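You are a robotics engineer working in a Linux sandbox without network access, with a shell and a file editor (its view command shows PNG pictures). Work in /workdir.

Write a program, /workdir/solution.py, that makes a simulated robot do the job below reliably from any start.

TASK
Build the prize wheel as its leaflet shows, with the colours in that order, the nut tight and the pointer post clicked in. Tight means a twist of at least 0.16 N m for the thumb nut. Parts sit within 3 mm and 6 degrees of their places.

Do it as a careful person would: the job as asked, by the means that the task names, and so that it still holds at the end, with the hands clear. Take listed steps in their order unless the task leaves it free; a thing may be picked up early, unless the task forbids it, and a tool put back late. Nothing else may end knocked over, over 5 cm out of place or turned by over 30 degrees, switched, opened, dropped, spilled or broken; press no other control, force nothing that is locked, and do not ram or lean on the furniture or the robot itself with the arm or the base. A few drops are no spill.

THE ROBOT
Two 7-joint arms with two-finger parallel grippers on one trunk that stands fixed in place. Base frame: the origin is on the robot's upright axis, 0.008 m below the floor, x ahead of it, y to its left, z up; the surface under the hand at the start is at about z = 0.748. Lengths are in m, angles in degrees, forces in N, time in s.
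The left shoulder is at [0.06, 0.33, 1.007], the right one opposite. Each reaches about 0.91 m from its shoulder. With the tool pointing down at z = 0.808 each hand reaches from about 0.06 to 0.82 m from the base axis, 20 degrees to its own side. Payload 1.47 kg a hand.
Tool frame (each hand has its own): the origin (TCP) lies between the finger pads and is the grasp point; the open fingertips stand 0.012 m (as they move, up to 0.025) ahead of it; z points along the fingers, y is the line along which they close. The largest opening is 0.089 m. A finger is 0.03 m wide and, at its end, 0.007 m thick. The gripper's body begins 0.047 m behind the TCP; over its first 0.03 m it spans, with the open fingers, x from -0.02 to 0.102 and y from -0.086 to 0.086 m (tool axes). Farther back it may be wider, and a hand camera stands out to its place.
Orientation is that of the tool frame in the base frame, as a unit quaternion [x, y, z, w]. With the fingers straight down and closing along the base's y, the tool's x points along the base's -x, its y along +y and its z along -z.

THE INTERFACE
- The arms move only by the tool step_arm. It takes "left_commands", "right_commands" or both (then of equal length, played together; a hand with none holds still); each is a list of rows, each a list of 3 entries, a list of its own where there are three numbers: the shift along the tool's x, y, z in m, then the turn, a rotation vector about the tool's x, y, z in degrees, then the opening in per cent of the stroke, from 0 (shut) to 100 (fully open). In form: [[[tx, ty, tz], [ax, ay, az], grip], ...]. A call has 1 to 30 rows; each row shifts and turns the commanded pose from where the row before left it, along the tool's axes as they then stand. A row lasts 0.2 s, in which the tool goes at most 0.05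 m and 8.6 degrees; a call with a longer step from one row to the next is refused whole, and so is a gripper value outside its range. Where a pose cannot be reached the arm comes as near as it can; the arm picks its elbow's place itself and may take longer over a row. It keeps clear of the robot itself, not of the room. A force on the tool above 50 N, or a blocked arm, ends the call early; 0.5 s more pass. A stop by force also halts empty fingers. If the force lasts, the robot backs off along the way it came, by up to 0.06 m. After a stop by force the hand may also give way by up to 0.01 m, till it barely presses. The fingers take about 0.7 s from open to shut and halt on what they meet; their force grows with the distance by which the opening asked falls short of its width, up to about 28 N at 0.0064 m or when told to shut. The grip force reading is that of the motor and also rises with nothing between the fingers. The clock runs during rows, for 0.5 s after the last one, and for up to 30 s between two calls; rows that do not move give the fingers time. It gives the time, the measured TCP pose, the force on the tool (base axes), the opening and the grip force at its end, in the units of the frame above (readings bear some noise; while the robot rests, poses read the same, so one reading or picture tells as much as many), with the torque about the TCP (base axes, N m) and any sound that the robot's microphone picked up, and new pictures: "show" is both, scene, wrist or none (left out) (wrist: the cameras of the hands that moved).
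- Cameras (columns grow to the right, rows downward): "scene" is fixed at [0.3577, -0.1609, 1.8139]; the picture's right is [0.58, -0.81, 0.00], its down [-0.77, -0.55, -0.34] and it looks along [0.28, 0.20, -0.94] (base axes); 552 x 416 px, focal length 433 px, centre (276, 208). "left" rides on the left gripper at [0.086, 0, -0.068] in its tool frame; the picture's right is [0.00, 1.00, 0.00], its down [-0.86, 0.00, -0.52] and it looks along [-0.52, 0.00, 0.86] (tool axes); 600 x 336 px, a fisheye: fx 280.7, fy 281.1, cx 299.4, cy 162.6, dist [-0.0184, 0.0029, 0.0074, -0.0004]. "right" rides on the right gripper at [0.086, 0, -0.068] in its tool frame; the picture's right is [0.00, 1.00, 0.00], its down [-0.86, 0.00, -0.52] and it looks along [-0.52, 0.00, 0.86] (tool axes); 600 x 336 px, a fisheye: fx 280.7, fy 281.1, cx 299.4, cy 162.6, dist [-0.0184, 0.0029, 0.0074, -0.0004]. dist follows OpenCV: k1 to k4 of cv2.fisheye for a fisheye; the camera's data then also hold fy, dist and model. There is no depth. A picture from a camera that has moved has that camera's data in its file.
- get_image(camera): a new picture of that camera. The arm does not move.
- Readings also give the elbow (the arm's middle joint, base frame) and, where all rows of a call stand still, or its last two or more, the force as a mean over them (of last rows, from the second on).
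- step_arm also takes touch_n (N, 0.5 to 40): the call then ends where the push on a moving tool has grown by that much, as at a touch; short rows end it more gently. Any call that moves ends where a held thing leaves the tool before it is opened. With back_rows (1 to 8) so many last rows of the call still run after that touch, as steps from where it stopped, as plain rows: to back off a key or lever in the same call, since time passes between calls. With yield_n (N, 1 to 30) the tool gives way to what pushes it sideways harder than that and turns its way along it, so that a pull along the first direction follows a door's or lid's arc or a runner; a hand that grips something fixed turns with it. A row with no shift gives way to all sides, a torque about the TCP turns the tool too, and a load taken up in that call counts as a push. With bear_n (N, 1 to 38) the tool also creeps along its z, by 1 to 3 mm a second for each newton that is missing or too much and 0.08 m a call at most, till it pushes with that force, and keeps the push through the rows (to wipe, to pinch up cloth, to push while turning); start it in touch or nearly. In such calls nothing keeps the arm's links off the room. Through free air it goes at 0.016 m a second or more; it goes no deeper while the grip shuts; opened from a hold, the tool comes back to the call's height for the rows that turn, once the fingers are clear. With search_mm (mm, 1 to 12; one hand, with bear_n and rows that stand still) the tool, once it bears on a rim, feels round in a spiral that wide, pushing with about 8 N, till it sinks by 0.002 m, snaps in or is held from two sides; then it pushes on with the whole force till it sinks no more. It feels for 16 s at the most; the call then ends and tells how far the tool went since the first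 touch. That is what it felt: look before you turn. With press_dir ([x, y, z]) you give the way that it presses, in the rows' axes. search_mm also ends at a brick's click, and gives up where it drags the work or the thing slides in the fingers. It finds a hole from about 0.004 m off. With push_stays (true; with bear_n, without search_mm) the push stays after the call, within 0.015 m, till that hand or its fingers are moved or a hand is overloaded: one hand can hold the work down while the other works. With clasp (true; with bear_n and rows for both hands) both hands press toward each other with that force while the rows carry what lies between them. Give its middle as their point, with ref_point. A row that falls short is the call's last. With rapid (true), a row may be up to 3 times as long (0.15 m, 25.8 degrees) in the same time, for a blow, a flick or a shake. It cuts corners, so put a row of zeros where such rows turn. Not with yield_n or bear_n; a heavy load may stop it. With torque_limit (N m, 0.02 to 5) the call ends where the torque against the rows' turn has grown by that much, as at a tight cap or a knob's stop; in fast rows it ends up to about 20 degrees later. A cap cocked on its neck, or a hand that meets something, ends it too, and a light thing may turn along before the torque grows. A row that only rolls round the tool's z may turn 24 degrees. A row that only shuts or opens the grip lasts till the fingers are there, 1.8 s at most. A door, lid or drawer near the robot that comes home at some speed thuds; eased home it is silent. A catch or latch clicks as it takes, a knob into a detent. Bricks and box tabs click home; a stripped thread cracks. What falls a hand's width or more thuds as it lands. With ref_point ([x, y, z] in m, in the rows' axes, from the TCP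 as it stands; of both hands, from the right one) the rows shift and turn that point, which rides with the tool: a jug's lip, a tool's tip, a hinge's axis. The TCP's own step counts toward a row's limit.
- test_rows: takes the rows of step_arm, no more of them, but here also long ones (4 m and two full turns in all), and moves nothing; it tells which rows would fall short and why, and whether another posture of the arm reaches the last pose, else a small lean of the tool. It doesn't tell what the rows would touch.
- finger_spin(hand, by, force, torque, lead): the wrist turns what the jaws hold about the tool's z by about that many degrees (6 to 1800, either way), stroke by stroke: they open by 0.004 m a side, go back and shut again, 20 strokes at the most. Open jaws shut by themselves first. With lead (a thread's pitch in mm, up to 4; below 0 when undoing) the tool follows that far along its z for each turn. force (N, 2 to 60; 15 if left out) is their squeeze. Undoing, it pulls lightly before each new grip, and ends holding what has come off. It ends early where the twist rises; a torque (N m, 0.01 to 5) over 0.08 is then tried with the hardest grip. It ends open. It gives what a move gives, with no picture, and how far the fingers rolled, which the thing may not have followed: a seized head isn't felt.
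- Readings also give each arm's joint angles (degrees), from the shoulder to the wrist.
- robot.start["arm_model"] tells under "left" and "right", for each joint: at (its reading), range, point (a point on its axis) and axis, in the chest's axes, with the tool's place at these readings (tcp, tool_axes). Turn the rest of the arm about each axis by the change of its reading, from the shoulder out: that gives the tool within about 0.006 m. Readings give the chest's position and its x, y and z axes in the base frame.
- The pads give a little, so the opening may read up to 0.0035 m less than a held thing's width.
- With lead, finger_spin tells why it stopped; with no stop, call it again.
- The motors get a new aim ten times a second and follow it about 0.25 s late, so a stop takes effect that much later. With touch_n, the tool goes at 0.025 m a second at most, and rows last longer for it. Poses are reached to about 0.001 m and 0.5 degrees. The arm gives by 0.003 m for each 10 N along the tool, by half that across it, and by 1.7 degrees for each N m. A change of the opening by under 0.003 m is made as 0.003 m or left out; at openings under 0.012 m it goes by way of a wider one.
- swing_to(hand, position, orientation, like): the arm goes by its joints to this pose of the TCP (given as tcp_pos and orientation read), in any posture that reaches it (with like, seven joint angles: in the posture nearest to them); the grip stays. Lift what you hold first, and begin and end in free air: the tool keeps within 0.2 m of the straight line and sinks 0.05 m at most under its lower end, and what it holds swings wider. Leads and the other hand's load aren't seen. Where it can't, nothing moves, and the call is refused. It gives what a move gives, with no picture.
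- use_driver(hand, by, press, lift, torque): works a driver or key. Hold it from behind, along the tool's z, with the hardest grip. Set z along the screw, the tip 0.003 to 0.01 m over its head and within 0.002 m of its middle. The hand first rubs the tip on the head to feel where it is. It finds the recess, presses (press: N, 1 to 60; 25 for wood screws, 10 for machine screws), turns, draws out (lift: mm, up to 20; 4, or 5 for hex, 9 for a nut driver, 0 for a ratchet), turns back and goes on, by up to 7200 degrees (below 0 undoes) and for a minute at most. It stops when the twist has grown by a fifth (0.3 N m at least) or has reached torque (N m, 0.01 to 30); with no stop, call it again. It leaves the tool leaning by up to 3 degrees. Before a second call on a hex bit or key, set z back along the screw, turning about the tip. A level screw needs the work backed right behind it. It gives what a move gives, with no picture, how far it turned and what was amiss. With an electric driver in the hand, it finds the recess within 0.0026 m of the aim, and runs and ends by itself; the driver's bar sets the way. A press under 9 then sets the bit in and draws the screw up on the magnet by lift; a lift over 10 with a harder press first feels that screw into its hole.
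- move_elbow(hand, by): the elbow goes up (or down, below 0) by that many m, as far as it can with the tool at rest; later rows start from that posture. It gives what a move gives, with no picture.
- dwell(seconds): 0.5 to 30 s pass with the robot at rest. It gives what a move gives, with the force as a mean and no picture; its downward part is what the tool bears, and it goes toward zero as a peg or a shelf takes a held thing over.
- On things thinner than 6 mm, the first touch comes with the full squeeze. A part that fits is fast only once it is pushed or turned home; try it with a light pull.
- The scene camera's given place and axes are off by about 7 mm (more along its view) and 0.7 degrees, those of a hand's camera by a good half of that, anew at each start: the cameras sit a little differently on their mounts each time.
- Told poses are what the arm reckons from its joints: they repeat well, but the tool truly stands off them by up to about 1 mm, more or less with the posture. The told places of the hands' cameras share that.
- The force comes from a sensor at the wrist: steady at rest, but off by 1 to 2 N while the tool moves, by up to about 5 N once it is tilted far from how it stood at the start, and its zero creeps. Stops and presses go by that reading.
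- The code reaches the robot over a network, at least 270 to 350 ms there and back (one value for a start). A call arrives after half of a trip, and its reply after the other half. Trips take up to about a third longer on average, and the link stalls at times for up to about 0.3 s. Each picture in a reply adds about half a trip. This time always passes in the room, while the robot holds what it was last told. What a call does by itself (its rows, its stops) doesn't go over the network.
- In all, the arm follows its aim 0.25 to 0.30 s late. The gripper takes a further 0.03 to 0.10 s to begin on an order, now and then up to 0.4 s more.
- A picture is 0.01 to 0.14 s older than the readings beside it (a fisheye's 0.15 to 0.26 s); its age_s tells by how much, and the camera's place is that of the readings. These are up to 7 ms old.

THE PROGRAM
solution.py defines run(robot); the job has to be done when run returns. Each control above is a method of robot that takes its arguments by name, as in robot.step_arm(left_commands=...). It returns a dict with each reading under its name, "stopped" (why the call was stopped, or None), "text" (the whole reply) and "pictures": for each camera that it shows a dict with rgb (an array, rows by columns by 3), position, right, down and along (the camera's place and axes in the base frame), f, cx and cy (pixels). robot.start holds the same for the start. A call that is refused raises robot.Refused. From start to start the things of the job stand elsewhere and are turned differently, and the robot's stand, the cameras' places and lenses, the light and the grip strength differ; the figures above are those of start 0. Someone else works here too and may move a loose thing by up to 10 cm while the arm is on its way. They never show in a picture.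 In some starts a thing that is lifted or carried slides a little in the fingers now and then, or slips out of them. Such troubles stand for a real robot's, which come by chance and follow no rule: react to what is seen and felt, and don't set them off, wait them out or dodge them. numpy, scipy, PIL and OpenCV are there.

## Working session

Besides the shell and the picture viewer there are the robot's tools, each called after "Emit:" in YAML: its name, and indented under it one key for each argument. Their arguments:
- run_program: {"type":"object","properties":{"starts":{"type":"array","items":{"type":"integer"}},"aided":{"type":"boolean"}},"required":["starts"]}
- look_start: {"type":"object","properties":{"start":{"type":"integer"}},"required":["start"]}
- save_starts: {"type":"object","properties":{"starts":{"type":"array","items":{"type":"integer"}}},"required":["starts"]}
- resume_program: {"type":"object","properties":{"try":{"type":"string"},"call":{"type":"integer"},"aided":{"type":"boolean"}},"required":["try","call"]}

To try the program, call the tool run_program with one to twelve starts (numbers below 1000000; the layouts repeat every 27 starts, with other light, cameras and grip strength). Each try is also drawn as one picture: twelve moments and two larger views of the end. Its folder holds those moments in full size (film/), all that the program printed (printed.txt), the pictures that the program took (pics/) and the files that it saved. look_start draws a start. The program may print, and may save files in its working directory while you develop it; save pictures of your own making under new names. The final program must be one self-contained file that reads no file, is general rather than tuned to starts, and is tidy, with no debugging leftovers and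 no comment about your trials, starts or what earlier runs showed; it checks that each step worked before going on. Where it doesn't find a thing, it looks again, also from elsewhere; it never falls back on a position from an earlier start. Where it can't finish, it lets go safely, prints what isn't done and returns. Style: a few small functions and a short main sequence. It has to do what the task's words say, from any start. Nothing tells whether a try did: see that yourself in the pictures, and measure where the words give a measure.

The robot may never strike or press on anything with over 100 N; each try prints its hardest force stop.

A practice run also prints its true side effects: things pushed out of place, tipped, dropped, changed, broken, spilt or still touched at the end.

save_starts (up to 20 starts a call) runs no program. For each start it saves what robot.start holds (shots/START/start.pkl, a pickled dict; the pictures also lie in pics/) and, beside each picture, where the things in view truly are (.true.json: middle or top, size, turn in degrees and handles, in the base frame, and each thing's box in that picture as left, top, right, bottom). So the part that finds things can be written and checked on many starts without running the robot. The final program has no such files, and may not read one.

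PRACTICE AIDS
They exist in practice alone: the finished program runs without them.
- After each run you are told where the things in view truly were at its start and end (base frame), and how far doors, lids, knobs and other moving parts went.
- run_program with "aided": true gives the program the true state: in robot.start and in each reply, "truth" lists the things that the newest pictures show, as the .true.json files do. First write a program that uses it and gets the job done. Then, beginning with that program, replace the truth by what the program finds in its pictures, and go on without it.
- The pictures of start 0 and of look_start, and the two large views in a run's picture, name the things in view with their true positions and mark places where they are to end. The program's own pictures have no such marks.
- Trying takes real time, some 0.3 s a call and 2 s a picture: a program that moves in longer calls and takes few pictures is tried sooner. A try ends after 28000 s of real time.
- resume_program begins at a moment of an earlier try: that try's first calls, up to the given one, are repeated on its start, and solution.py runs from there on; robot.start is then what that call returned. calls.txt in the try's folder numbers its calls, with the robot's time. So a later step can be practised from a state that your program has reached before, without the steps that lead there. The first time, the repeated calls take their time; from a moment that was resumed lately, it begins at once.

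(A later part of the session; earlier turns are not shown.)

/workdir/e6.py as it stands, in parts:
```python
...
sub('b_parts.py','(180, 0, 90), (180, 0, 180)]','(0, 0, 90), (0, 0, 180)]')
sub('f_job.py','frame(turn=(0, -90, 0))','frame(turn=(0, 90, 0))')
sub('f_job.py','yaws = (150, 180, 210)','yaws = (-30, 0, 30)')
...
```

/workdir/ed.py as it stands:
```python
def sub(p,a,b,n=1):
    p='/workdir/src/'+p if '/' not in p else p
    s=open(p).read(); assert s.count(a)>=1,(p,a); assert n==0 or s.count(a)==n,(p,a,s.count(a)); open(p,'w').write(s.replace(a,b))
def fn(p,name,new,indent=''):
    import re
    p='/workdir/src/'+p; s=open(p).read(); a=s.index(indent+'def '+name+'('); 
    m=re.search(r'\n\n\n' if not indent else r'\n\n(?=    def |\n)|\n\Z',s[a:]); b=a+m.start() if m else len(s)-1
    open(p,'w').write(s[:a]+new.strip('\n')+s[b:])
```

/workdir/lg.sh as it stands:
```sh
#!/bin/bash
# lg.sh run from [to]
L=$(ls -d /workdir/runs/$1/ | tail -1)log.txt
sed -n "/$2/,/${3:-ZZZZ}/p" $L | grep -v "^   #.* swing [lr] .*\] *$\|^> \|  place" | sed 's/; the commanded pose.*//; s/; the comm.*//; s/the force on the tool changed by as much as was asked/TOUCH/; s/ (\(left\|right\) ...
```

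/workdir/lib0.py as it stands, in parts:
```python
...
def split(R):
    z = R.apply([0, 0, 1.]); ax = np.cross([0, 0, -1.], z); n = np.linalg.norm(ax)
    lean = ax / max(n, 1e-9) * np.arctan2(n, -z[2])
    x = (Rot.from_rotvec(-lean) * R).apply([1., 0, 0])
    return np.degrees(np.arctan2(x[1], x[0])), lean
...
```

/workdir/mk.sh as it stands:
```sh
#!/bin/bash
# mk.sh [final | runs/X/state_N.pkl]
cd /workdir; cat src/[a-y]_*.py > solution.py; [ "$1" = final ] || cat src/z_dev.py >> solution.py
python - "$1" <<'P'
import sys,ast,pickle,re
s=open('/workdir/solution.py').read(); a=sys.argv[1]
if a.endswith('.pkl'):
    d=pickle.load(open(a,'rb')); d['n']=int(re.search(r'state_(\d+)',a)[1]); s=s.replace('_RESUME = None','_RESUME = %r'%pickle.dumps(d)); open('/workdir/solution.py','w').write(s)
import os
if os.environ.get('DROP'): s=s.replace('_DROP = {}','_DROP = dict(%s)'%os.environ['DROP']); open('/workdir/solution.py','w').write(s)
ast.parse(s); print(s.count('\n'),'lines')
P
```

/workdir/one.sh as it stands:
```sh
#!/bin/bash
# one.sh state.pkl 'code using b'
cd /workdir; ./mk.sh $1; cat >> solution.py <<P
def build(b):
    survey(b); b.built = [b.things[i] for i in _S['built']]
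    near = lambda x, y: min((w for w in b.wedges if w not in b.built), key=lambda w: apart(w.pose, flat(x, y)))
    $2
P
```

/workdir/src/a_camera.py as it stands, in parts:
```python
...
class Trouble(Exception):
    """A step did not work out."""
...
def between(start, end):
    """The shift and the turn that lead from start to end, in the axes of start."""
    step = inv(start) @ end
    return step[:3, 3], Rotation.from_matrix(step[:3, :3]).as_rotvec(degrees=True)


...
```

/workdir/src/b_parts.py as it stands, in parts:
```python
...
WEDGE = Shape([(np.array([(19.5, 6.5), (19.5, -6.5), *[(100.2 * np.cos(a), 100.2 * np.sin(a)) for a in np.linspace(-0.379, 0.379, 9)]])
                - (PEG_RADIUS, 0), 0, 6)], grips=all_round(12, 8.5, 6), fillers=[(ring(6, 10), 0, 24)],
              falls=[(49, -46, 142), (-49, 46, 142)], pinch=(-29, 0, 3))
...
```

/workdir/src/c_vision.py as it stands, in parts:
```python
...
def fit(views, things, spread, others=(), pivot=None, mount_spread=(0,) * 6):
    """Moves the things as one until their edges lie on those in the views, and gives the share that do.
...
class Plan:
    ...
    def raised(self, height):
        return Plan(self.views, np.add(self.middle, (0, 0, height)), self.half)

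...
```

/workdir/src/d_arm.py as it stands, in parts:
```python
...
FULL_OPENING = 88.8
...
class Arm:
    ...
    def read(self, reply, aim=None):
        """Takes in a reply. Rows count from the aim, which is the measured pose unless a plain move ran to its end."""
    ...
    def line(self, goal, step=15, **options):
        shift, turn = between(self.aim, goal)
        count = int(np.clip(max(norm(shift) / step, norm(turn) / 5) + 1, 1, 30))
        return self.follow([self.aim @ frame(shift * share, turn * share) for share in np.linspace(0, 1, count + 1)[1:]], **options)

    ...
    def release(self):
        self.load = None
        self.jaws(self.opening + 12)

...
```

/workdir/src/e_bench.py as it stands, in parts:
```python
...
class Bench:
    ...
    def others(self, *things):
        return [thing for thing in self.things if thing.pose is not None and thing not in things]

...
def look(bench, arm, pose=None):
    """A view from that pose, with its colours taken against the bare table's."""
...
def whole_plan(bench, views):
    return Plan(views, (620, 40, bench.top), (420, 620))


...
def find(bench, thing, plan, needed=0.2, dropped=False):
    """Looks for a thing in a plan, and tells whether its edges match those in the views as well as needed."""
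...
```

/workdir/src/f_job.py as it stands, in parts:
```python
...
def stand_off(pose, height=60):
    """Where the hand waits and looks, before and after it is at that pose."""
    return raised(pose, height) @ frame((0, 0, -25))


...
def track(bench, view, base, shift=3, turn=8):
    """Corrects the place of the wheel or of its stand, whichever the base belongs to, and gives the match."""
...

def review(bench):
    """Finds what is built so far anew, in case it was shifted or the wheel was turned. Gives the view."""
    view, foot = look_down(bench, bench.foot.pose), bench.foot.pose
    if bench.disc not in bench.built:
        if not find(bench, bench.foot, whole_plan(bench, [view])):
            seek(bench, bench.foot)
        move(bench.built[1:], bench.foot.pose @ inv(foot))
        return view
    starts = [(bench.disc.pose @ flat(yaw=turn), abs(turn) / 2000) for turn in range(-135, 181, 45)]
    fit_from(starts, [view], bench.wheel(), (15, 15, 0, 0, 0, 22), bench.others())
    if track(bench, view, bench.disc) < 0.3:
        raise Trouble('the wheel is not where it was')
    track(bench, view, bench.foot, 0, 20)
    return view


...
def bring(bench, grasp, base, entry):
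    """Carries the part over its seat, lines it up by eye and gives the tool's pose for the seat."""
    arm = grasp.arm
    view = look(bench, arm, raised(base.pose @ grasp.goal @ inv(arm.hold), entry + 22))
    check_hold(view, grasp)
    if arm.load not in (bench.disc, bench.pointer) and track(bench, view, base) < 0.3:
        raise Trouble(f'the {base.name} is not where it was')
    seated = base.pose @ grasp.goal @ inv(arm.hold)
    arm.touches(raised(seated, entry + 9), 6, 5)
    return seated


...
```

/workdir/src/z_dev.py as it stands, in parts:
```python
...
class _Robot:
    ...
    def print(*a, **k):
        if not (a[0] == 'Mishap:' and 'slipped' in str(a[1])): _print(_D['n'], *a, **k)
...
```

Emit:
run_program:
  starts: [30,1018,1028,1042,1007,1036,1008,1041]

```text
start 30: the program ran to its end; ended at 1028 s after 407 calls; force stops 0; side effects: none; picture: runs/038_start30/film.png
truly, at the start (base frame, m): spindle foot middle [0.67, 0.035, 0.785], turned -91.0 degrees; thrust bearing middle [0.766, 0.226, 0.755], turned -169.0 degrees; ribbed disc middle [0.54, -0.216, 0.763], turned -169.0 degrees; red prize wedge middle [0.684, 0.282, 0.762], turned 92.0 degrees; yellow prize wedge middle [0.44, 0.324, 0.762], turned 164.0 degrees; blue prize wedge middle [0.382, 0.107, 0.762], turned -98.0 degrees; green prize wedge middle [0.882, 0.267, 0.762], turned 129.0 degrees; red prize wedge middle [0.638, 0.174, 0.762], turned -93.0 degrees; yellow prize wedge middle [0.525, 0.487, 0.762], turned 57.0 degrees; blue prize wedge middle [0.736, 0.394, 0.762], turned 103.0 degrees; green prize wedge middle [0.525, 0.209, 0.762], turned 76.0 degrees; hub cover middle [0.494, 0.1, 0.759], turned 178.0 degrees; red pointer middle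 [0.703, -0.228, 0.758], turned -159.0 degrees; thumb nut middle [0.556, 0.332, 0.758], turned -33.0 degrees; pointer post middle [0.773, -0.076, 0.788], turned -91.0 degrees
truly, at the end (base frame, m): spindle foot middle [0.67, 0.035, 0.785], turned -91.0 degrees; ribbed disc middle [0.639, 0.036, 0.789], turned 179.0 degrees; red prize wedge middle [0.579, 0.037, 0.793], turned 89.0 degrees; yellow prize wedge middle [0.683, 0.078, 0.793], turned -46.0 degrees; blue prize wedge middle [0.64, 0.097, 0.793], turned -1.0 degrees; green prize wedge middle [0.681, -0.007, 0.793], turned -136.0 degrees; red prize wedge middle [0.7, 0.035, 0.793], turned -91.0 degrees; yellow prize wedge middle [0.596, -0.007, 0.793], turned 134.0 degrees; blue prize wedge middle [0.639, -0.025, 0.793], turned 179.0 degrees; green prize wedge middle [0.597, 0.079, 0.793], turned 44.0 degrees; hub cover middle [0.64, 0.036, 0.798], turned 177.0 degrees; red pointer middle [0.746, 0.034, 0.822], turned -92.0 degrees; thumb nut middle [0.639, 0.036, 0.816], turned 89.0 degrees; pointer post middle [0.766, 0.033, 0.792], turned -91.0 degrees; blue plug middle [0.396, 0.625, 0.756], turned 179.0 degrees; red plug middle [0.484, 0.629, 0.756], turned 179.0 degrees
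# 182 Mishap: the green wedge slipped out
calls 407 cpu 88

start 1018: the program ran to its end; ended at 1049 s after 421 calls; force stops 0; side effects: none; picture: runs/038_start1018/film.png
truly, at the start (base frame, m): spindle foot middle [0.65, -0.128, 0.766], turned -90.0 degrees; thrust bearing middle [0.414, -0.063, 0.736], turned -42.0 degrees; ribbed disc middle [0.477, -0.36, 0.745], turned -74.0 degrees; red prize wedge middle [0.687, 0.095, 0.744], turned 86.0 degrees; yellow prize wedge middle [0.558, 0.188, 0.744], turned -86.0 degrees; blue prize wedge middle [0.441, 0.025, 0.744], turned 176.0 degrees; green prize wedge middle [0.803, 0.296, 0.744], turned -89.0 degrees; red prize wedge middle [0.564, 0.01, 0.744], turned -90.0 degrees; yellow prize wedge middle [0.548, 0.294, 0.744], turned 176.0 degrees; blue prize wedge middle [0.69, 0.203, 0.744], turned -111.0 degrees; green prize wedge middle [0.55, 0.102, 0.744], turned 90.0 degrees; hub cover middle [0.703, 0.004, 0.74], turned -169.0 degrees; red pointer middle [0.74, -0.396, 0.739], turned 19.0 degrees; thumb nut middle [0.833, 0.103, 0.739], turned -68.0 degrees; pointer post middle [0.755, -0.238, 0.77], turned -90.0 degrees; red plug middle [0.456, 0.463, 0.738], turned -180.0 degrees
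truly, at the end (base frame, m): spindle foot middle [0.65, -0.128, 0.766], turned -90.0 degrees; ribbed disc middle [0.62, -0.128, 0.771], turned -46.0 degrees; red prize wedge middle [0.559, -0.127, 0.775], turned 90.0 degrees; yellow prize wedge middle [0.663, -0.085, 0.775], turned -46.0 degrees; blue prize wedge middle [0.62, -0.067, 0.775], turned 0.0 degrees; green prize wedge middle [0.662, -0.171, 0.775], turned -136.0 degrees; red prize wedge middle [0.68, -0.128, 0.775], turned -91.0 degrees; yellow prize wedge middle [0.577, -0.17, 0.775], turned 134.0 degrees; blue prize wedge middle [0.619, -0.189, 0.775], turned 180.0 degrees; green prize wedge middle [0.577, -0.085, 0.775], turned 44.0 degrees; hub cover middle [0.62, -0.128, 0.779], turned -166.0 degrees; red pointer middle [0.726, -0.128, 0.803], turned -90.0 degrees; thumb nut middle [0.619, -0.128, 0.797], turned 22.0 degrees; pointer post middle [0.746, -0.128, 0.774], turned -90.0 degrees; blue plug middle [0.368, 0.458, 0.737], turned -180.0 degrees; yellow plug middle [0.412, 0.526, 0.738], turned -180.0 degrees
# 154 Mishap: the blue wedge slipped out
calls 421 cpu 90

start 1028: the program ran to its end; ended at 2933 s after 954 calls; force stops 0; side effects: none; picture: runs/038_start1028/film.png
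truly, at the start (base frame, m): spindle foot middle [0.662, -0.101, 0.768], turned -92.0 degrees; thrust bearing middle [0.771, 0.002, 0.738], turned 87.0 degrees; ribbed disc middle [0.515, -0.326, 0.747], turned 104.0 degrees; red prize wedge middle [0.674, 0.18, 0.746], turned -77.0 degrees; yellow prize wedge middle [0.459, -0.083, 0.746], turned -73.0 degrees; blue prize wedge middle [0.519, 0.082, 0.746], turned -105.0 degrees; green prize wedge middle [0.694, 0.342, 0.746], turned 166.0 degrees; red prize wedge middle [0.64, 0.078, 0.746], turned -97.0 degrees; yellow prize wedge middle [0.399, 0.209, 0.746], turned -145.0 degrees; blue prize wedge middle [0.891, 0.237, 0.746], turned -18.0 degrees; green prize wedge middle [0.563, 0.184, 0.746], turned -9.0 degrees; hub cover middle [0.786, 0.067, 0.742], turned 89.0 degrees; red pointer middle [0.748, -0.393, 0.741], turned 74.0 degrees; thumb nut middle [0.607, 0.296, 0.741], turned 160.0 degrees; pointer post middle [0.762, -0.215, 0.772], turned -92.0 degrees
truly, at the end (base frame, m): spindle foot middle [0.621, -0.151, 0.768], turned -88.0 degrees; ribbed disc middle [0.591, -0.152, 0.773], turned 92.0 degrees; red prize wedge middle [0.53, -0.154, 0.777], turned 92.0 degrees; yellow prize wedge middle [0.632, -0.108, 0.777], turned -43.0 degrees; blue prize wedge middle [0.588, -0.091, 0.777], turned 2.0 degrees; green prize wedge middle [0.635, -0.194, 0.777], turned -133.0 degrees; red prize wedge middle [0.651, -0.15, 0.777], turned -88.0 degrees; yellow prize wedge middle [0.549, -0.198, 0.777], turned 137.0 degrees; blue prize wedge middle [0.593, -0.213, 0.777], turned -178.0 degrees; green prize wedge middle [0.546, -0.111, 0.777], turned 47.0 degrees; hub cover middle [0.59, -0.152, 0.781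], turned 91.0 degrees; red pointer middle [0.697, -0.148, 0.806], turned -88.0 degrees; thumb nut middle [0.591, -0.152, 0.799], turned -70.0 degrees; pointer post middle [0.718, -0.148, 0.776], turned -88.0 degrees; blue plug middle [0.406, 0.497, 0.739], turned 178.0 degrees; yellow plug middle [0.453, 0.564, 0.74], turned 178.0 degrees
# 204 Mishap: the green wedge slipped out
# 476 Mishap: the pointer is not in its seat
# 556 Mishap: the pointer is nowhere to be seen
# 635 Mishap: the pointer is nowhere to be seen
# 714 Mishap: the pointer is nowhere to be seen
# 793 Mishap: the pointer is nowhere to be seen
# 872 Mishap: the pointer is nowhere to be seen
# 951 Mishap: the pointer is nowhere to be seen
# 951 Not done: the pointer could not be put in place. Still loose: pointer.
calls 954 cpu 1256

start 1042: the program ran to its end; ended at 908 s after 366 calls; force stops 0; side effects: none; picture: runs/038_start1042/film.png
truly, at the start (base frame, m): spindle foot middle [0.682, 0.06, 0.776], turned -88.0 degrees; thrust bearing middle [0.784, 0.169, 0.746], turned 91.0 degrees; ribbed disc middle [0.545, -0.173, 0.755], turned 170.0 degrees; red prize wedge middle [0.687, 0.29, 0.754], turned 92.0 degrees; yellow prize wedge middle [0.541, 0.361, 0.754], turned -97.0 degrees; blue prize wedge middle [0.485, 0.094, 0.754], turned 58.0 degrees; green prize wedge middle [0.65, 0.504, 0.754], turned 54.0 degrees; red prize wedge middle [0.693, 0.203, 0.754], turned -84.0 degrees; yellow prize wedge middle [0.543, 0.463, 0.754], turned -176.0 degrees; blue prize wedge middle [0.728, 0.378, 0.754], turned -81.0 degrees; green prize wedge middle [0.569, 0.24, 0.754], turned 93.0 degrees; hub cover middle [0.779, 0.256, 0.75], turned 103.0 degrees;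 red pointer middle [0.884, -0.193, 0.749], turned -158.0 degrees; thumb nut middle [0.491, 0.187, 0.749], turned -55.0 degrees; pointer post middle [0.791, -0.046, 0.78], turned -88.0 degrees; blue plug middle [0.377, 0.635, 0.747], turned -178.0 degrees
truly, at the end (base frame, m): spindle foot middle [0.681, 0.06, 0.776], turned -88.0 degrees; ribbed disc middle [0.651, 0.059, 0.781], turned -178.0 degrees; red prize wedge middle [0.59, 0.057, 0.785], turned 92.0 degrees; yellow prize wedge middle [0.692, 0.103, 0.785], turned -43.0 degrees; blue prize wedge middle [0.649, 0.12, 0.785], turned 2.0 degrees; green prize wedge middle [0.696, 0.018, 0.785], turned -133.0 degrees; red prize wedge middle [0.712, 0.061, 0.785], turned -88.0 degrees; yellow prize wedge middle [0.61, 0.015, 0.785], turned 137.0 degrees; blue prize wedge middle [0.653, -0.002, 0.785], turned -178.0 degrees; green prize wedge middle [0.607, 0.1, 0.785], turned 47.0 degrees; hub cover middle [0.651, 0.059, 0.789], turned 105.0 degrees; red pointer middle [0.757, 0.063, 0.813], turned -88.0 degrees; thumb nut middle [0.651, 0.059, 0.807], turned 100.0 degrees; pointer post middle [0.778, 0.064, 0.784], turned -88.0 degrees; blue plug middle [0.377, 0.635, 0.747], turned -178.0 degrees; red plug middle [0.464, 0.643, 0.748], turned -178.0 degrees
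calls 366 cpu 78

start 1007: the program ran to its end; ended at 1027 s after 406 calls; force stops 0; side effects: none; picture: runs/038_start1007/film.png
truly, at the start (base frame, m): spindle foot middle [0.634, -0.121, 0.784], turned -91.0 degrees; thrust bearing middle [0.442, -0.035, 0.754], turned 121.0 degrees; ribbed disc middle [0.455, -0.344, 0.762], turned 82.0 degrees; red prize wedge middle [0.362, 0.08, 0.761], turned -73.0 degrees; yellow prize wedge middle [0.54, 0.19, 0.761], turned -91.0 degrees; blue prize wedge middle [0.64, 0.168, 0.761], turned 96.0 degrees; green prize wedge middle [0.655, 0.268, 0.761], turned 89.0 degrees; red prize wedge middle [0.641, 0.066, 0.761], turned -78.0 degrees; yellow prize wedge middle [0.544, 0.285, 0.761], turned 82.0 degrees; blue prize wedge middle [0.835, 0.293, 0.761], turned 87.0 degrees; green prize wedge middle [0.519, 0.084, 0.761], turned 52.0 degrees; hub cover middle [0.737, 0.092, 0.758], turned 95.0 degrees; red pointer middle [0.703, -0.341, 0.757], turned -127.0 degrees; thumb nut middle [0.786, 0.207, 0.757], turned 136.0 degrees; pointer post middle [0.737, -0.233, 0.787], turned -91.0 degrees; yellow plug middle [0.408, 0.537, 0.756], turned 179.0 degrees
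truly, at the end (base frame, m): spindle foot middle [0.634, -0.121, 0.784], turned -91.0 degrees; ribbed disc middle [0.604, -0.121, 0.788], turned 88.0 degrees; red prize wedge middle [0.543, -0.119, 0.792], turned 88.0 degrees; yellow prize wedge middle [0.648, -0.08, 0.792], turned -47.0 degrees; blue prize wedge middle [0.606, -0.06, 0.792], turned -2.0 degrees; green prize wedge middle [0.646, -0.166, 0.792], turned -137.0 degrees; red prize wedge middle [0.665, -0.123, 0.792], turned -92.0 degrees; yellow prize wedge middle [0.56, -0.162, 0.792], turned 133.0 degrees; blue prize wedge middle [0.602, -0.181, 0.792], turned 178.0 degrees; green prize wedge middle [0.562, -0.077, 0.792], turned 43.0 degrees; hub cover middle [0.603, -0.121, 0.797], turned 93.0 degrees; red pointer middle [0.71, -0.122, 0.821], turned -91.0 degrees; thumb nut middle [0.604, -0.121, 0.815], turned -88.0 degrees; pointer post middle [0.731, -0.123, 0.791], turned -91.0 degrees; blue plug middle [0.363, 0.47, 0.755], turned 179.0 degrees; yellow plug middle [0.408, 0.537, 0.756], turned 179.0 degrees
# 150 Mishap: the fingers missed the blue wedge
calls 406 cpu 87

start 1036: the program ran to its end; ended at 998 s after 405 calls; force stops 0; side effects: none; picture: runs/038_start1036/film.png
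truly, at the start (base frame, m): spindle foot middle [0.649, -0.09, 0.77], turned -94.0 degrees; thrust bearing middle [0.767, 0.01, 0.74], turned 93.0 degrees; ribbed disc middle [0.548, -0.329, 0.749], turned -91.0 degrees; red prize wedge middle [0.717, 0.189, 0.748], turned -171.0 degrees; yellow prize wedge middle [0.397, 0.133, 0.748], turned 163.0 degrees; blue prize wedge middle [0.581, 0.123, 0.748], turned -103.0 degrees; green prize wedge middle [0.76, 0.364, 0.748], turned -140.0 degrees; red prize wedge middle [0.877, 0.257, 0.748], turned 68.0 degrees; yellow prize wedge middle [0.61, 0.269, 0.748], turned -10.0 degrees; blue prize wedge middle [0.454, -0.082, 0.748], turned 150.0 degrees; green prize wedge middle [0.449, 0.248, 0.748], turned -70.0 degrees; hub cover middle [0.76, 0.09, 0.744], turned 79.0 degrees; red pointer middle [0.743, -0.325, 0.743], turned 14.0 degrees; thumb nut middle [0.676, 0.027, 0.743], turned 65.0 degrees; pointer post middle [0.745, -0.208, 0.774], turned -94.0 degrees; blue plug middle [0.413, 0.516, 0.741], turned 176.0 degrees
truly, at the end (base frame, m): spindle foot middle [0.649, -0.09, 0.77], turned -94.0 degrees; ribbed disc middle [0.619, -0.088, 0.775], turned -93.0 degrees; red prize wedge middle [0.68, -0.091, 0.779], turned -93.0 degrees; yellow prize wedge middle [0.664, -0.047, 0.779], turned -48.0 degrees; blue prize wedge middle [0.615, -0.148, 0.779], turned 177.0 degrees; green prize wedge middle [0.66, -0.133, 0.779], turned -138.0 degrees; red prize wedge middle [0.557, -0.085, 0.779], turned 87.0 degrees; yellow prize wedge middle [0.573, -0.129, 0.779], turned 132.0 degrees; blue prize wedge middle [0.622, -0.026, 0.779], turned -3.0 degrees; green prize wedge middle [0.578, -0.042, 0.779],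 turned 42.0 degrees; hub cover middle [0.618, -0.087, 0.783], turned 57.0 degrees; red pointer middle [0.724, -0.096, 0.807], turned -94.0 degrees; thumb nut middle [0.619, -0.088, 0.801], turned -63.0 degrees; pointer post middle [0.745, -0.098, 0.778], turned -94.0 degrees; blue plug middle [0.413, 0.516, 0.741], turned 176.0 degrees; yellow plug middle [0.462, 0.58, 0.742], turned 176.0 degrees
calls 405 cpu 77

start 1008: the program ran to its end; ended at 1086 s after 443 calls; force stops 0; side effects: none; picture: runs/038_start1008/film.png
truly, at the start (base frame, m): spindle foot middle [0.659, -0.02, 0.782], turned -91.0 degrees; thrust bearing middle [0.759, 0.092, 0.752], turned 78.0 degrees; ribbed disc middle [0.461, -0.261, 0.761], turned 141.0 degrees; red prize wedge middle [0.675, 0.249, 0.76], turned 45.0 degrees; yellow prize wedge middle [0.564, 0.291, 0.76], turned -91.0 degrees; blue prize wedge middle [0.468, 0.074, 0.76], turned -96.0 degrees; green prize wedge middle [0.638, 0.42, 0.76], turned 24.0 degrees; red prize wedge middle [0.662, 0.121, 0.76], turned -87.0 degrees; yellow prize wedge middle [0.393, 0.253, 0.76], turned 78.0 degrees; blue prize wedge middle [0.416, 0.394, 0.76], turned 111.0 degrees; green prize wedge middle [0.541, 0.19, 0.76], turned 102.0 degrees; hub cover middle [0.777, 0.162, 0.756], turned 94.0 degrees; red pointer middle [0.777, -0.329, 0.755], turned 108.0 degrees; thumb nut middle [0.775, 0.283, 0.755], turned 161.0 degrees; pointer post middle [0.762, -0.131, 0.786], turned -91.0 degrees; red plug middle [0.473, 0.573, 0.754], turned 179.0 degrees
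truly, at the end (base frame, m): spindle foot middle [0.659, -0.02, 0.782], turned -91.0 degrees; ribbed disc middle [0.629, -0.02, 0.787], turned 134.0 degrees; red prize wedge middle [0.568, -0.018, 0.791], turned 89.0 degrees; yellow prize wedge middle [0.672, 0.022, 0.791], turned -46.0 degrees; blue prize wedge middle [0.63, 0.04, 0.791], turned -1.0 degrees; green prize wedge middle [0.671, -0.064, 0.791], turned -136.0 degrees; red prize wedge middle [0.69, -0.021, 0.791], turned -91.0 degrees; yellow prize wedge middle [0.585, -0.063, 0.791], turned 134.0 degrees; blue prize wedge middle [0.628, -0.08, 0.791], turned 179.0 degrees; green prize wedge middle [0.587, 0.024, 0.791], turned 44.0 degrees; hub cover middle [0.628, -0.019, 0.795], turned 93.0 degrees; red pointer middle [0.735, -0.021, 0.82], turned -90.0 degrees; thumb nut middle [0.629, -0.02, 0.813], turned -56.0 degrees; pointer post middle [0.756, -0.021, 0.79], turned -91.0 degrees; blue plug middle [0.385, 0.57, 0.753], turned 179.0 degrees; red plug middle [0.473, 0.573, 0.754], turned 179.0 degrees
# 187 Mishap: the fingers missed the red wedge
calls 443 cpu 89

start 1041: the program ran to its end; ended at 1004 s after 400 calls; force stops 0; side effects: none; picture: runs/038_start1041/film.png
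truly, at the start (base frame, m): spindle foot middle [0.615, -0.085, 0.771], turned -91.0 degrees; thrust bearing middle [0.734, 0.164, 0.741], turned 124.0 degrees; ribbed disc middle [0.522, -0.313, 0.749], turned 105.0 degrees; red prize wedge middle [0.309, 0.153, 0.748], turned -101.0 degrees; yellow prize wedge middle [0.53, 0.244, 0.748], turned -103.0 degrees; blue prize wedge middle [0.482, 0.058, 0.748], turned -84.0 degrees; green prize wedge middle [0.631, 0.356, 0.748], turned 165.0 degrees; red prize wedge middle [0.602, 0.054, 0.748], turned -90.0 degrees; yellow prize wedge middle [0.485, 0.375, 0.748], turned 27.0 degrees; blue prize wedge middle [0.641, 0.189, 0.748], turned -104.0 degrees; green prize wedge middle [0.517, 0.146, 0.748], turned 89.0 degrees; hub cover middle [0.361, 0.053, 0.745], turned -17.0 degrees; red pointer middle [0.706, -0.342, 0.744], turned 167.0 degrees; thumb nut middle [0.86, 0.269, 0.744], turned 25.0 degrees; pointer post middle [0.718, -0.196, 0.774], turned -91.0 degrees; red plug middle [0.427, 0.508, 0.742], turned 179.0 degrees
truly, at the end (base frame, m): spindle foot middle [0.615, -0.085, 0.771], turned -91.0 degrees; ribbed disc middle [0.585, -0.085, 0.775], turned 135.0 degrees; red prize wedge middle [0.523, -0.084, 0.779], turned 90.0 degrees; yellow prize wedge middle [0.628, -0.042, 0.779], turned -46.0 degrees; blue prize wedge middle [0.585, -0.024, 0.779], turned 0.0 degrees; green prize wedge middle [0.627, -0.128, 0.779], turned -135.0 degrees; red prize wedge middle [0.646, -0.085, 0.779], turned -90.0 degrees; yellow prize wedge middle [0.541, -0.128, 0.779], turned 135.0 degrees; blue prize wedge middle [0.584, -0.145, 0.779], turned 179.0 degrees; green prize wedge middle [0.542, -0.041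, 0.779], turned 44.0 degrees; hub cover middle [0.584, -0.085, 0.784], turned -18.0 degrees; red pointer middle [0.69, -0.086, 0.808], turned -90.0 degrees; thumb nut middle [0.584, -0.085, 0.802], turned 83.0 degrees; pointer post middle [0.711, -0.086, 0.779], turned -91.0 degrees; blue plug middle [0.339, 0.504, 0.742], turned 179.0 degrees; red plug middle [0.427, 0.508, 0.742], turned 179.0 degrees
# 216 Mishap: the yellow wedge slipped out
calls 400 cpu 90
```

```bash
cd /workdir && grep -n "fit foot\|> assemble" runs/038_start1028/log.txt | cut -c1-120 | head -24; W=150 ./lg.sh 038_start1028 "> assemble pointer" "TROUBLE seek" | grep -v "show: wrist" | head -50
```

```text
22:  fit foot 1 0.31 [0.9 6.9 0. ] [ 0.   0.  -3.9] at [ 632.9 -101.1  745. ] -3.9  
75:  fit foot 1 0.28 [-0.6 -4.2  0. ] [0.  0.  1.6] at [ 632.  -105.2  733.6] -2.3  [3.36, -0.45, -1.26, -0.09, 0.23, -0
84:  fit foot 1 0.62 [-0.1 -1.   0. ] [0.  0.  1.4] at [ 593.9 -151.   733.6] 1.4  
96:  fit foot 1 0.71 [-1.   0.7  0. ] [0.  0.  0.3] at [ 593.  -150.3  733.6] 1.7  [-3.73, 1.37, -1.44, 0.05, 0.37, -0.4
121:  fit foot 1 0.47 [0.1 0.2 0. ] [ 0.   0.  -0.1] at [ 593.  -150.1  733.6] 1.6  [0.86, 1.75, -2.06, 0.3, -0.04, 0.3]
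130:  fit foot 1 0.66 [ 0.7 -2.9  0. ] [0.  0.  1.4] at [ 594.7 -148.9  733.6] 1.4  
142:  fit foot 1 0.7 [-1.9 -1.2  0. ] [0.  0.  0.1] at [ 592.9 -150.1  733.6] 1.5  [1.64, 1.03, -2.11, 0.1, -0.23, 0.29]
183:> assemble bearing foot
206:  fit foot 1 0.67 [-0.2 -0.4  0. ] [ 0.   0.  -0.1] at [ 592.8 -150.7  733.6] 1.6  
215:  fit foot 1 0.7 [-0.1  0.1  0. ] [0. 0. 0.] at [ 592.7 -150.6  733.6] 1.6  
217:  fit foot 2 0.74 [ 0.1 -0.   0. ] [0. 0. 0.] at [ 592.8 -150.7  733.6] 1.6  
218:> assemble disc foot
253:> assemble red wedge disc
289:> assemble yellow wedge disc
328:> assemble blue wedge disc
368:> assemble green wedge disc
409:  fit foot 2 0.44 [-0. -0.  0.] [0.  0.  0.5] at [ 590.  -152.1  733.6] 2.1  
453:> assemble red wedge disc
492:> assemble yellow wedge disc
536:> assemble blue wedge disc
611:> assemble green wedge disc
684:> assemble cover disc
724:> assemble nut disc
818:  fit foot 3 0.62 [ 0. -0.  0.] [ 0.  0. -0.] at [ 590.1 -152.3  733.6] 2.1  
< best_grasp pointer 20.7 (right, 90, 0) cpu 0.2
 fit pointer 1 0.65 [0.2 1.1 0. ] [ 0. 0. -4.7] at [ 727.6 -388.2 733.6] -16.7 
< locate pointer True
# 458 1126.8 r 13 touch_n: 6 [ 727.8 -388.4 788.7] F [0.0, 0.5, 0.2] Tz 0.0 w 35.7 
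# 459 1128.8 r 6 touch_n: 5 [ 727.6 -388.7 764.4] F [0.1, 0.2, 0.1] Tz 0.0 w 35.7 
# 460 1130.1 r 1 [ 727.6 -388.7 764.8] F [0.0, 0.3, 0.1] Tz 0.0 w 22.0 
# 461 1132.0 r 5 touch_n: 7 [ 728. -388.9 783.9] F [0.1, 0.0, -0.1] Tz 0.0 w 22.0 
< fetch pointer foot 20.7 (right, 90, 0) cpu 0.6
 fit pointer 1 0.29 [ 1.9 0.6 -0. ] [ 0. -0. -0.] at [ 716. -149.3 832.7] -177.9 
# 468 1143.8 r 3 touch_n: 5 [ 715.1 -145.3 850.5] F [0.0, 0.1, -0.4] Tz -0.01 w 22.0 
# 469 1145.7 r 13 touch_n: 3 [ 714.3 -145.2 846. ] F [-0.2, 0.1, 0.6] Tz -0.01 w 22.0 [row 5: TOUCH
# 470 1153.9 r 10 bear_n: 4, search_mm: 3 [ 718. -145.8 844.4] F [0.2, 0.1, 0.0] Tz -0.01 w 22.0 [went: [0.0034, -0.0007, -0.0019], row 10: it sank an
# 471 1155.2 r 10 touch_n: 3 [ 718. -145.8 844.4] F [0.2, 0.2, 0.2] Tz -0.01 w 22.0 [row 3: TOUCH
# 472 1159.3 r 10 bear_n: 4, search_mm: 4 [ 717.3 -146.3 833.2] F [0.4, 0.3, 0.8] Tz -0.01 w 22.0 [went: [-0.0009, -0.0004, -0.0111], row 10: it sank 
# 473 1160.5 r 1 [ 717.2 -146.2 833.1] F [-0.1, 0.4, 0.0] Tz 0.0 w 33.9 
# 474 1162.2 r 4 [ 717. -146.2 863.2] F [0.1, 0.4, -0.1] Tz -0.01 w 33.9 
# 475 1163.8 r 3 [ 717.5 -146.8 918.3] F [-0.2, 0.3, -0.2] Tz -0.01 w 88.7 
 fit foot 4 0.55 [-0.4 0.3 0. ] [0. 0. 4.5] at [ 589.6 -151.4 733.6] 6.4 
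 fit pointer 1 0.56 [-1.4 10.1 0. ] [ 0. 0. -5.1] at [ 717. -147.2 797.6] -178.7 
! TROUBLE check_seat right pointer foot the pointer is not in its seat
 fit disc 10 0.57 [ 0.1 -0.1 0. ] [0. 0. 0.] at [ 590. -152.3 759.6] -133.1 
 fit disc 10 0.58 [-0. -0.2 0. ] [0. 0. 0.] at [ 590. -152.3 759.6] -88.1 
 fit disc 10 0.56 [-0.1 -0.1 0. ] [0. 0. 0.] at [ 590. -152.3 759.6] -43.1 
 fit disc 10 0.79 [-0.2 0. 0. ] [0. 0. 0.] at [ 589.9 -152.3 759.6] 1.9 
 fit disc 10 0.57 [-0.1 0.1 0. ] [0. 0. 0.] at [ 590. -152.3 759.6] 46.9 
 fit disc 10 0.58 [0. 0.2 0. ] [0. 0. 0.] at [ 590. -152.3 759.6] 91.9 
 fit disc 10 0.56 [0.1 0.1 0. ] [0. 0. 0.] at [ 590. -152.3 759.6] 136.9 
 fit disc 10 0.79 [ 0.2 -0. 0. ] [0. 0. 0.] at [ 589.9 -152.3 759.6] -178.1 
 fit disc 10 0.79 [0. 0. 0.] [ 0. 0. -0.] at [ 589.9 -152.3 759.6] 1.9 
 fit foot 4 0.64 [ 0. -0. 0.] [ 0. 0. -4.4] at [ 589.9 -152.3 733.6] 2.1 
 FIND pointer False shape 0 [ 717. -147.2 64. ] -179 lean 0 [(0.23, 3, 34), (0.2, 3, 16), (0.18, 3, 19), (0.17, 3, 19)]
 FIND pointer False shape 0 [ 717. -147.2 64. ] -179 lean 0 [(0.29, 3, 34), (0.26, 4, 34), (0.24, 0, 34), (0.23, 4, 6)]
 FIND pointer False shape 0 [ 717. -147.2 64. ] -179 lean 0 [(0.23, 3, 34), (0.19, 3, 16), (0.18, 3, 16), (0.17, 3, 18)]
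 FIND pointer True shape 4 [ 715.8 -148.2 50.6] 2 lean 4 [(0.39, 4, 34), (0.37, 4, 17), (0.33, 0, 34), (0.31, 0, 17)]
 FIND pointer False shape 4 [ 715.8 -148.2 50.6] 2 lean 4 [(0.25, 3, 34), (0.2, 3, 19), (0.2, 3, 16), (0.2, 3, 6)]
 FIND pointer False shape 4 [ 715.8 -148.2 50.6] 2 lean 4 [(0.29, 4, 34), (0.25, 4, 17), (0.25, 4, 17), (0.25, 4, 16)]
 FIND pointer False shape 4 [ 715.8 -148.2 50.6] 2 lean 4 [(0.26, 3, 34), (0.2, 3, 16), (0.19, 3, 19), (0.19, 1, 12)]
! TROUBLE seek pointer the pointer is nowhere to be seen
```

```bash
cd /workdir && cat > ins.py <<'E'
import re,glob,sys,numpy as np
np.set_printoptions(suppress=True,precision=1)
V=lambda s:np.array(s.split(),float)
for name in sys.argv[1:]:
  out=[]
  for d in sorted(glob.glob('runs/024*')+glob.glob('runs/030*')+glob.glob('runs/03[89]*')+glob.glob('runs/04*')):
    try: L=open(d+'/log.txt').read()
    except OSError: continue
    m=re.search(r'> assemble '+name+r'.*?> bring(.*?)> check_seat',L,re.S)
    if not m or 'TROUBLE' in m[1]: continue
    t=m[1]; f=re.search(r'fit '+name+r' 1 (\S+) \[([^\]]*)\]',t); P=[V(x) for x in re.findall(r"touch_n[^}]*\} \[([^\]]*)\]",t)]; last=V(re.findall(r'\} \[([^\]]*)\] F',t)[-1])
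    out.append(f"{d[14:]}:q{f[1]} s{V(f[2])[:2]} e{(last-P[0])[:2]} n{t.count('search_mm')}")
  print(name,' | '.join(out))
E
python ins.py pointer post
```

```text
pointer 12:q0.4 s[-0.7 -0.4] e[ 0.  -0.7] n0 | 16:q0.23 s[-0.6 -0.6] e[-0.4 -0.9] n0 | 20:q0.16 s[-1.2  0.3] e[-1.   0.8] n1 | 22:q0.19 s[0.2 0.6] e[ 0.2 -0.1] n1 | 24:q0.4 s[-0.6 -0.1] e[ 0.3 -0.1] n1 | 7:q0.62 s[-0.8  0.3] e[-2.2  0.2] n1 | 27:q0.36 s[-0.9 -0.1] e[-0.3 -0.2] n1 | 28:q0.23 s[-1.  -0.2] e[0.6 0.7] n0 | 29:q0.32 s[-2.1 -0.4] e[ 0.4 -0.4] n1 | 31:q0.36 s[-1.  -0.8] e[ 0.  -0.9] n1 | 32:q0.42 s[-0.9 -0. ] e[-0.4 -0.7] n1 | 1007:q0.42 s[-0.7  0.5] e[ 0.3 -0.1] n0 | 1008:q0.24 s[-0.8 -0.8] e[-0.6 -0.7] n1 | 1018:q0.49 s[-1.5  1.2] e[-0.4 -0.3] n1 | 1028:q0.29 s[1.9 0.6] e[ 2.2 -1. ] n2 | 1036:q0.45 s[-0.7 -0.2] e[1.  0.8] n0 | 1041:q0.32 s[-1.3 -0.2] e[ 0.6 -0.3] n1 | 1042:q0.22 s[-0.2 -0.3] e[-0.2  0. ] n0 | 30:q0.25 s[ 0.2 -0.4] e[-0.2 -0.8] n1
post 12:q0.56 s[0.2 0.9] e[-0.5  0.8] n1 | 16:q0.66 s[1.2 0.1] e[-0.1 -6. ] n2 | 20:q0.72 s[0.1 0.7] e[-0.2  0.2] n0 | 22:q0.67 s[0.5 1.5] e[-0.1  0.9] n0 | 24:q0.74 s[-0.2  0.4] e[-0.5 -0.7] n0 | 7:q0.59 s[0.  0.7] e[-1.6  0. ] n1 | 27:q0.6 s[-0.5 -0.4] e[-0.4 -1.3] n0 | 28:q0.71 s[-0.9 -0.5] e[0.5 0. ] n0 | 29:q0.71 s[-0.4 -0.2] e[-0.1 -0.4] n1 | 31:q0.66 s[-0.2 -0.9] e[-0.8 -0.2] n0 | 32:q0.71 s[-0.6  0.4] e[-0.6 -1.8] n1 | 1007:q0.7 s[-0.4  0.6] e[ 0.1 -0.7] n0 | 1008:q0.8 s[-0.7  0.5] e[-1.3  0.6] n1 | 1018:q0.79 s[-0.5  0.8] e[0.5 0.2] n0 | 1028:q0.71 s[0.  0.2] e[-0.2 -1.1] n0 | 1036:q0.79 s[-0.6  0. ] e[-0.3 -0.2] n0 | 1041:q0.5 s[-0.9 -1.1] e[-1.7 -0.5] n1 | 1042:q0.75 s[ 0.7 -0.2] e[-0.8 -0.1] n0 | 30:q0.71 s[ 0.5 -0. ] e[-0.5 -0.8] n0
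```

```bash
cd /workdir && python - <<'E'
from ed import *
fn('f_job.py','check_seat','''
def in_seat(bench, view, thing, base, offset, needed):
    thing.pose = base.pose @ offset
    match = fit([view], [thing], (4, 4, 0, 0, 0, {45: 22, 360: 8}.get(thing.shape.period, 0)), bench.others())
    shift, turn = between(base.pose @ offset, thing.pose)
    return match > needed and norm(shift) < (2.2 if thing.shape is WEDGE else 4) and (thing.shape.period < 360 or norm(turn) < 5)


def check_seat(bench, arm, thing, base, offset):
    """Lets go, draws the hand back and makes sure that the thing is seen in its seat, from there or from above."""
    if arm.load:
        arm.release()
    arm.line(raised(arm.aim, 30), 8)
    arm.grip = FULL_OPENING
    arm.line(stand_off(arm.aim, 30), 20)
    view = look(bench, arm)
    track_base(bench, view, thing, base)
    if not in_seat(bench, view, thing, base, offset, 0.2) and not in_seat(bench, review(bench), thing, base, offset, 0.35):
        raise Trouble(f'the {thing.name} is not in its seat')
    bench.built.append(thing)
    if thing is not bench.disc:
        thing.pose = base.pose @ offset
    track_base(bench, view, thing, base)
''')
sub('f_job.py','''def review(bench):''','''def track_base(bench, view, thing, base):
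    """Tells whether the base is about where it was. The disc and the pointer hide too much of theirs to tell."""
    return thing in (bench.disc, bench.pointer) or track(bench, view, base) > 0.3


def review(bench):''')
sub('f_job.py',"    if arm.load not in (bench.disc, bench.pointer) and track(bench, view, base) < 0.3:","    if not track_base(bench, view, arm.load, base):")
sub('f_job.py',"""        if not find(bench, bench.foot, whole_plan(bench, [view])):
""","""        stayed = fit([view], [bench.foot], (3, 3, 0, 0, 0, 3), bench.others()) > 0.45
        if not stayed and not find(bench, bench.foot, whole_plan(bench, [view])):
""")
E
python lint.py; grep -h -A8 "> check_seat" runs/0{24,30,38}*/log.txt >/dev/null; python - <<'E'
import re,glob,numpy as np
R={}
for d in sorted(glob.glob('/workdir/runs/024*')+glob.glob('/workdir/runs/03[08]*')):
    L=open(d+'/log.txt').read()
    for m in re.finditer(r'> check_seat \w+ (.*) (?:foot|disc)\n(.*?)(?=\n[>!])',L,re.S):
        f=re.search(r'fit '+m[1]+r' 1 (\S+) \[([^\]]*)\] \[([^\]]*)\]',m[2])
        if f: R.setdefault(m[1].split()[-1],[]).append((float(f[1]),np.linalg.norm(np.array(f[2].split(),float)),np.linalg.norm(np.array(f[3].split(),float))))
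for k,r in R.items(): r=np.array(r); print(k,len(r),'match',np.sort(r[:,0])[:3],'shift',np.sort(r[:,1])[-4:].round(1),'turn',np.sort(r[:,2])[-4:].round(1))
E
```

```text
unused set()
long []Traceback (most recent call last):
  File "<stdin>", line 6, in <module>
    return _compile(pattern, flags).search(string)
           ~~~~~~~~^^^^^^^^^^^^^^^^
    p = _compiler.compile(pattern, flags)
    p = _parser.parse(p, flags)
    p = _parse_sub(source, state, flags & SRE_FLAG_VERBOSE, 0)
    itemsappend(_parse(source, state, verbose, nested + 1,
                ~~~~~~^^^^^^^^^^^^^^^^^^^^^^^^^^^^^^^^^^^^
                       not nested and not items))
                       ^^^^^^^^^^^^^^^^^^^^^^^^^
    raise source.error(msg, len(this) + 1 + len(that))
re.PatternError: bad character range [-0 at position 32147 (line 399, column 156)
```

```bash
cd /workdir && cat > seat.py <<'E'
import re,glob,numpy as np
R={}
for d in sorted(glob.glob('/workdir/runs/024*')+glob.glob('/workdir/runs/03[089]*')+glob.glob('/workdir/runs/04*')):
    try: L=open(d+'/log.txt').read()
    except OSError: continue
    for m in re.finditer(r'> check_seat \w+ ([\w ]*) (?:foot|disc)\n(.*?)(?=\n[>!])',L,re.S):
        f=re.search(r'fit '+m[1]+r' 1 (\S+) \[([^\]]*)\] \[([^\]]*)\]',m[2])
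        if f: R.setdefault(m[1].split()[-1],[]).append((float(f[1]),np.linalg.norm(np.array(f[2].split(),float)),np.linalg.norm(np.array(f[3].split(),float))))
for k,r in R.items(): r=np.array(r); print(k,len(r),'match',np.sort(r[:,0])[:3],'shift',np.sort(r[:,1])[-4:].round(1),'turn',np.sort(r[:,2])[-4:].round(1))
E
python seat.py
```

```text
bearing 19 match [0.67 0.68 0.71] shift [0.5 0.5 0.6 0.6] turn [0. 0. 0. 0.]
disc 19 match [0.67 0.69 0.71] shift [0.7 1.1 1.3 3. ] turn [0.3 0.4 0.5 0.7]
wedge 152 match [0.73 0.75 0.75] shift [0.8 0.8 0.9 1. ] turn [0.4 0.4 0.4 0.4]
cover 19 match [0.31 0.47 0.5 ] shift [0.7 0.8 1.  1.1] turn [0. 0. 0. 0.]
nut 19 match [0.62 0.64 0.64] shift [0.6 0.6 0.8 0.9] turn [0. 0. 0. 0.]
post 19 match [0.46 0.58 0.59] shift [2.1 2.2 2.5 2.8] turn [0. 0. 0. 0.]
pointer 19 match [0.51 0.52 0.52] shift [ 2.1  2.1  2.3 10.2] turn [1.2 1.3 1.7 5.1]
```

```bash
cd /workdir && ./one.sh runs/030_start27/state_068.pkl 'move(b.stand(), flat(-45, -40)); _assemble(b, b.bearing, b.foot, flat(z=16), SPINDLE_TOP - 16); move(b.stand(), flat(-50, -45)); _assemble(b, b.disc, b.foot, flat(z=26), SPINDLE_TOP - 26); b.built.pop(); move(b.stand(), flat(5, -5)); check_seat(b, b.arms[0], b.disc, b.foot, flat(z=26))'
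```

```text
1439 lines
```

Emit:
resume_program:
  try: "030_start27"
  call: 68
  aided: true

```text
start 27: the program ran to its end; ended at 515 s after 126 calls; force stops 0; side effects: none; picture: runs/039_start27/film.png
truly, at the start (base frame, m): spindle foot middle [0.64, -0.068, 0.783], turned -93.0 degrees; thrust bearing middle [0.664, 0.139, 0.753], turned -163.0 degrees; ribbed disc middle [0.433, -0.308, 0.762], turned -92.0 degrees; red prize wedge middle [0.547, 0.088, 0.761], turned -103.0 degrees; yellow prize wedge middle [0.376, 0.072, 0.761], turned -106.0 degrees; blue prize wedge middle [0.449, 0.213, 0.761], turned 175.0 degrees; green prize wedge middle [0.766, 0.387, 0.761], turned 53.0 degrees; red prize wedge middle [0.877, 0.259, 0.761], turned 175.0 degrees; yellow prize wedge middle [0.566, 0.288, 0.761], turned 85.0 degrees; blue prize wedge middle [0.691, 0.262, 0.761], turned -111.0 degrees; green prize wedge middle [0.388, 0.347, 0.761], turned 73.0 degrees; hub cover middle [0.743, 0.061, 0.757], turned -18.0 degrees; red pointer middle [0.728, -0.359, 0.756], turned -22.0 degrees; thumb nut middle [0.666, 0.067, 0.756], turned 179.0 degrees; pointer post middle [0.739, -0.183, 0.787], turned -93.0 degrees
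truly, at the end (base frame, m): spindle foot middle [0.64, -0.068, 0.783], turned -93.0 degrees; thrust bearing middle [0.609, -0.066, 0.769], turned -173.0 degrees; ribbed disc middle [0.609, -0.066, 0.788], turned -92.0 degrees; red prize wedge middle [0.547, 0.088, 0.761], turned -103.0 degrees; yellow prize wedge middle [0.376, 0.072, 0.761], turned -106.0 degrees; blue prize wedge middle [0.449, 0.213, 0.761], turned 175.0 degrees; green prize wedge middle [0.766, 0.387, 0.761], turned 53.0 degrees; red prize wedge middle [0.877, 0.259, 0.761], turned 175.0 degrees; yellow prize wedge middle [0.566, 0.288, 0.761], turned 85.0 degrees; blue prize wedge middle [0.691, 0.262, 0.761], turned -111.0 degrees; green prize wedge middle [0.388, 0.347, 0.761], turned 73.0 degrees; hub cover middle [0.743, 0.061, 0.757], turned -18.0 degrees; red pointer middle [0.728, -0.359, 0.756], turned -22.0 degrees; thumb nut middle [0.666, 0.067, 0.756], turned 179.0 degrees; pointer post middle [0.739, -0.183, 0.787], turned -93.0 degrees; blue plug middle [0.387, 0.532, 0.754], turned 177.0 degrees
# 85 Mishap: the foot is not where it was
# 88 Mishap: the foot is not where it was
Mishap: the disc does not go on
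Mishap: the disc does not go on
calls 194 cpu 13
```

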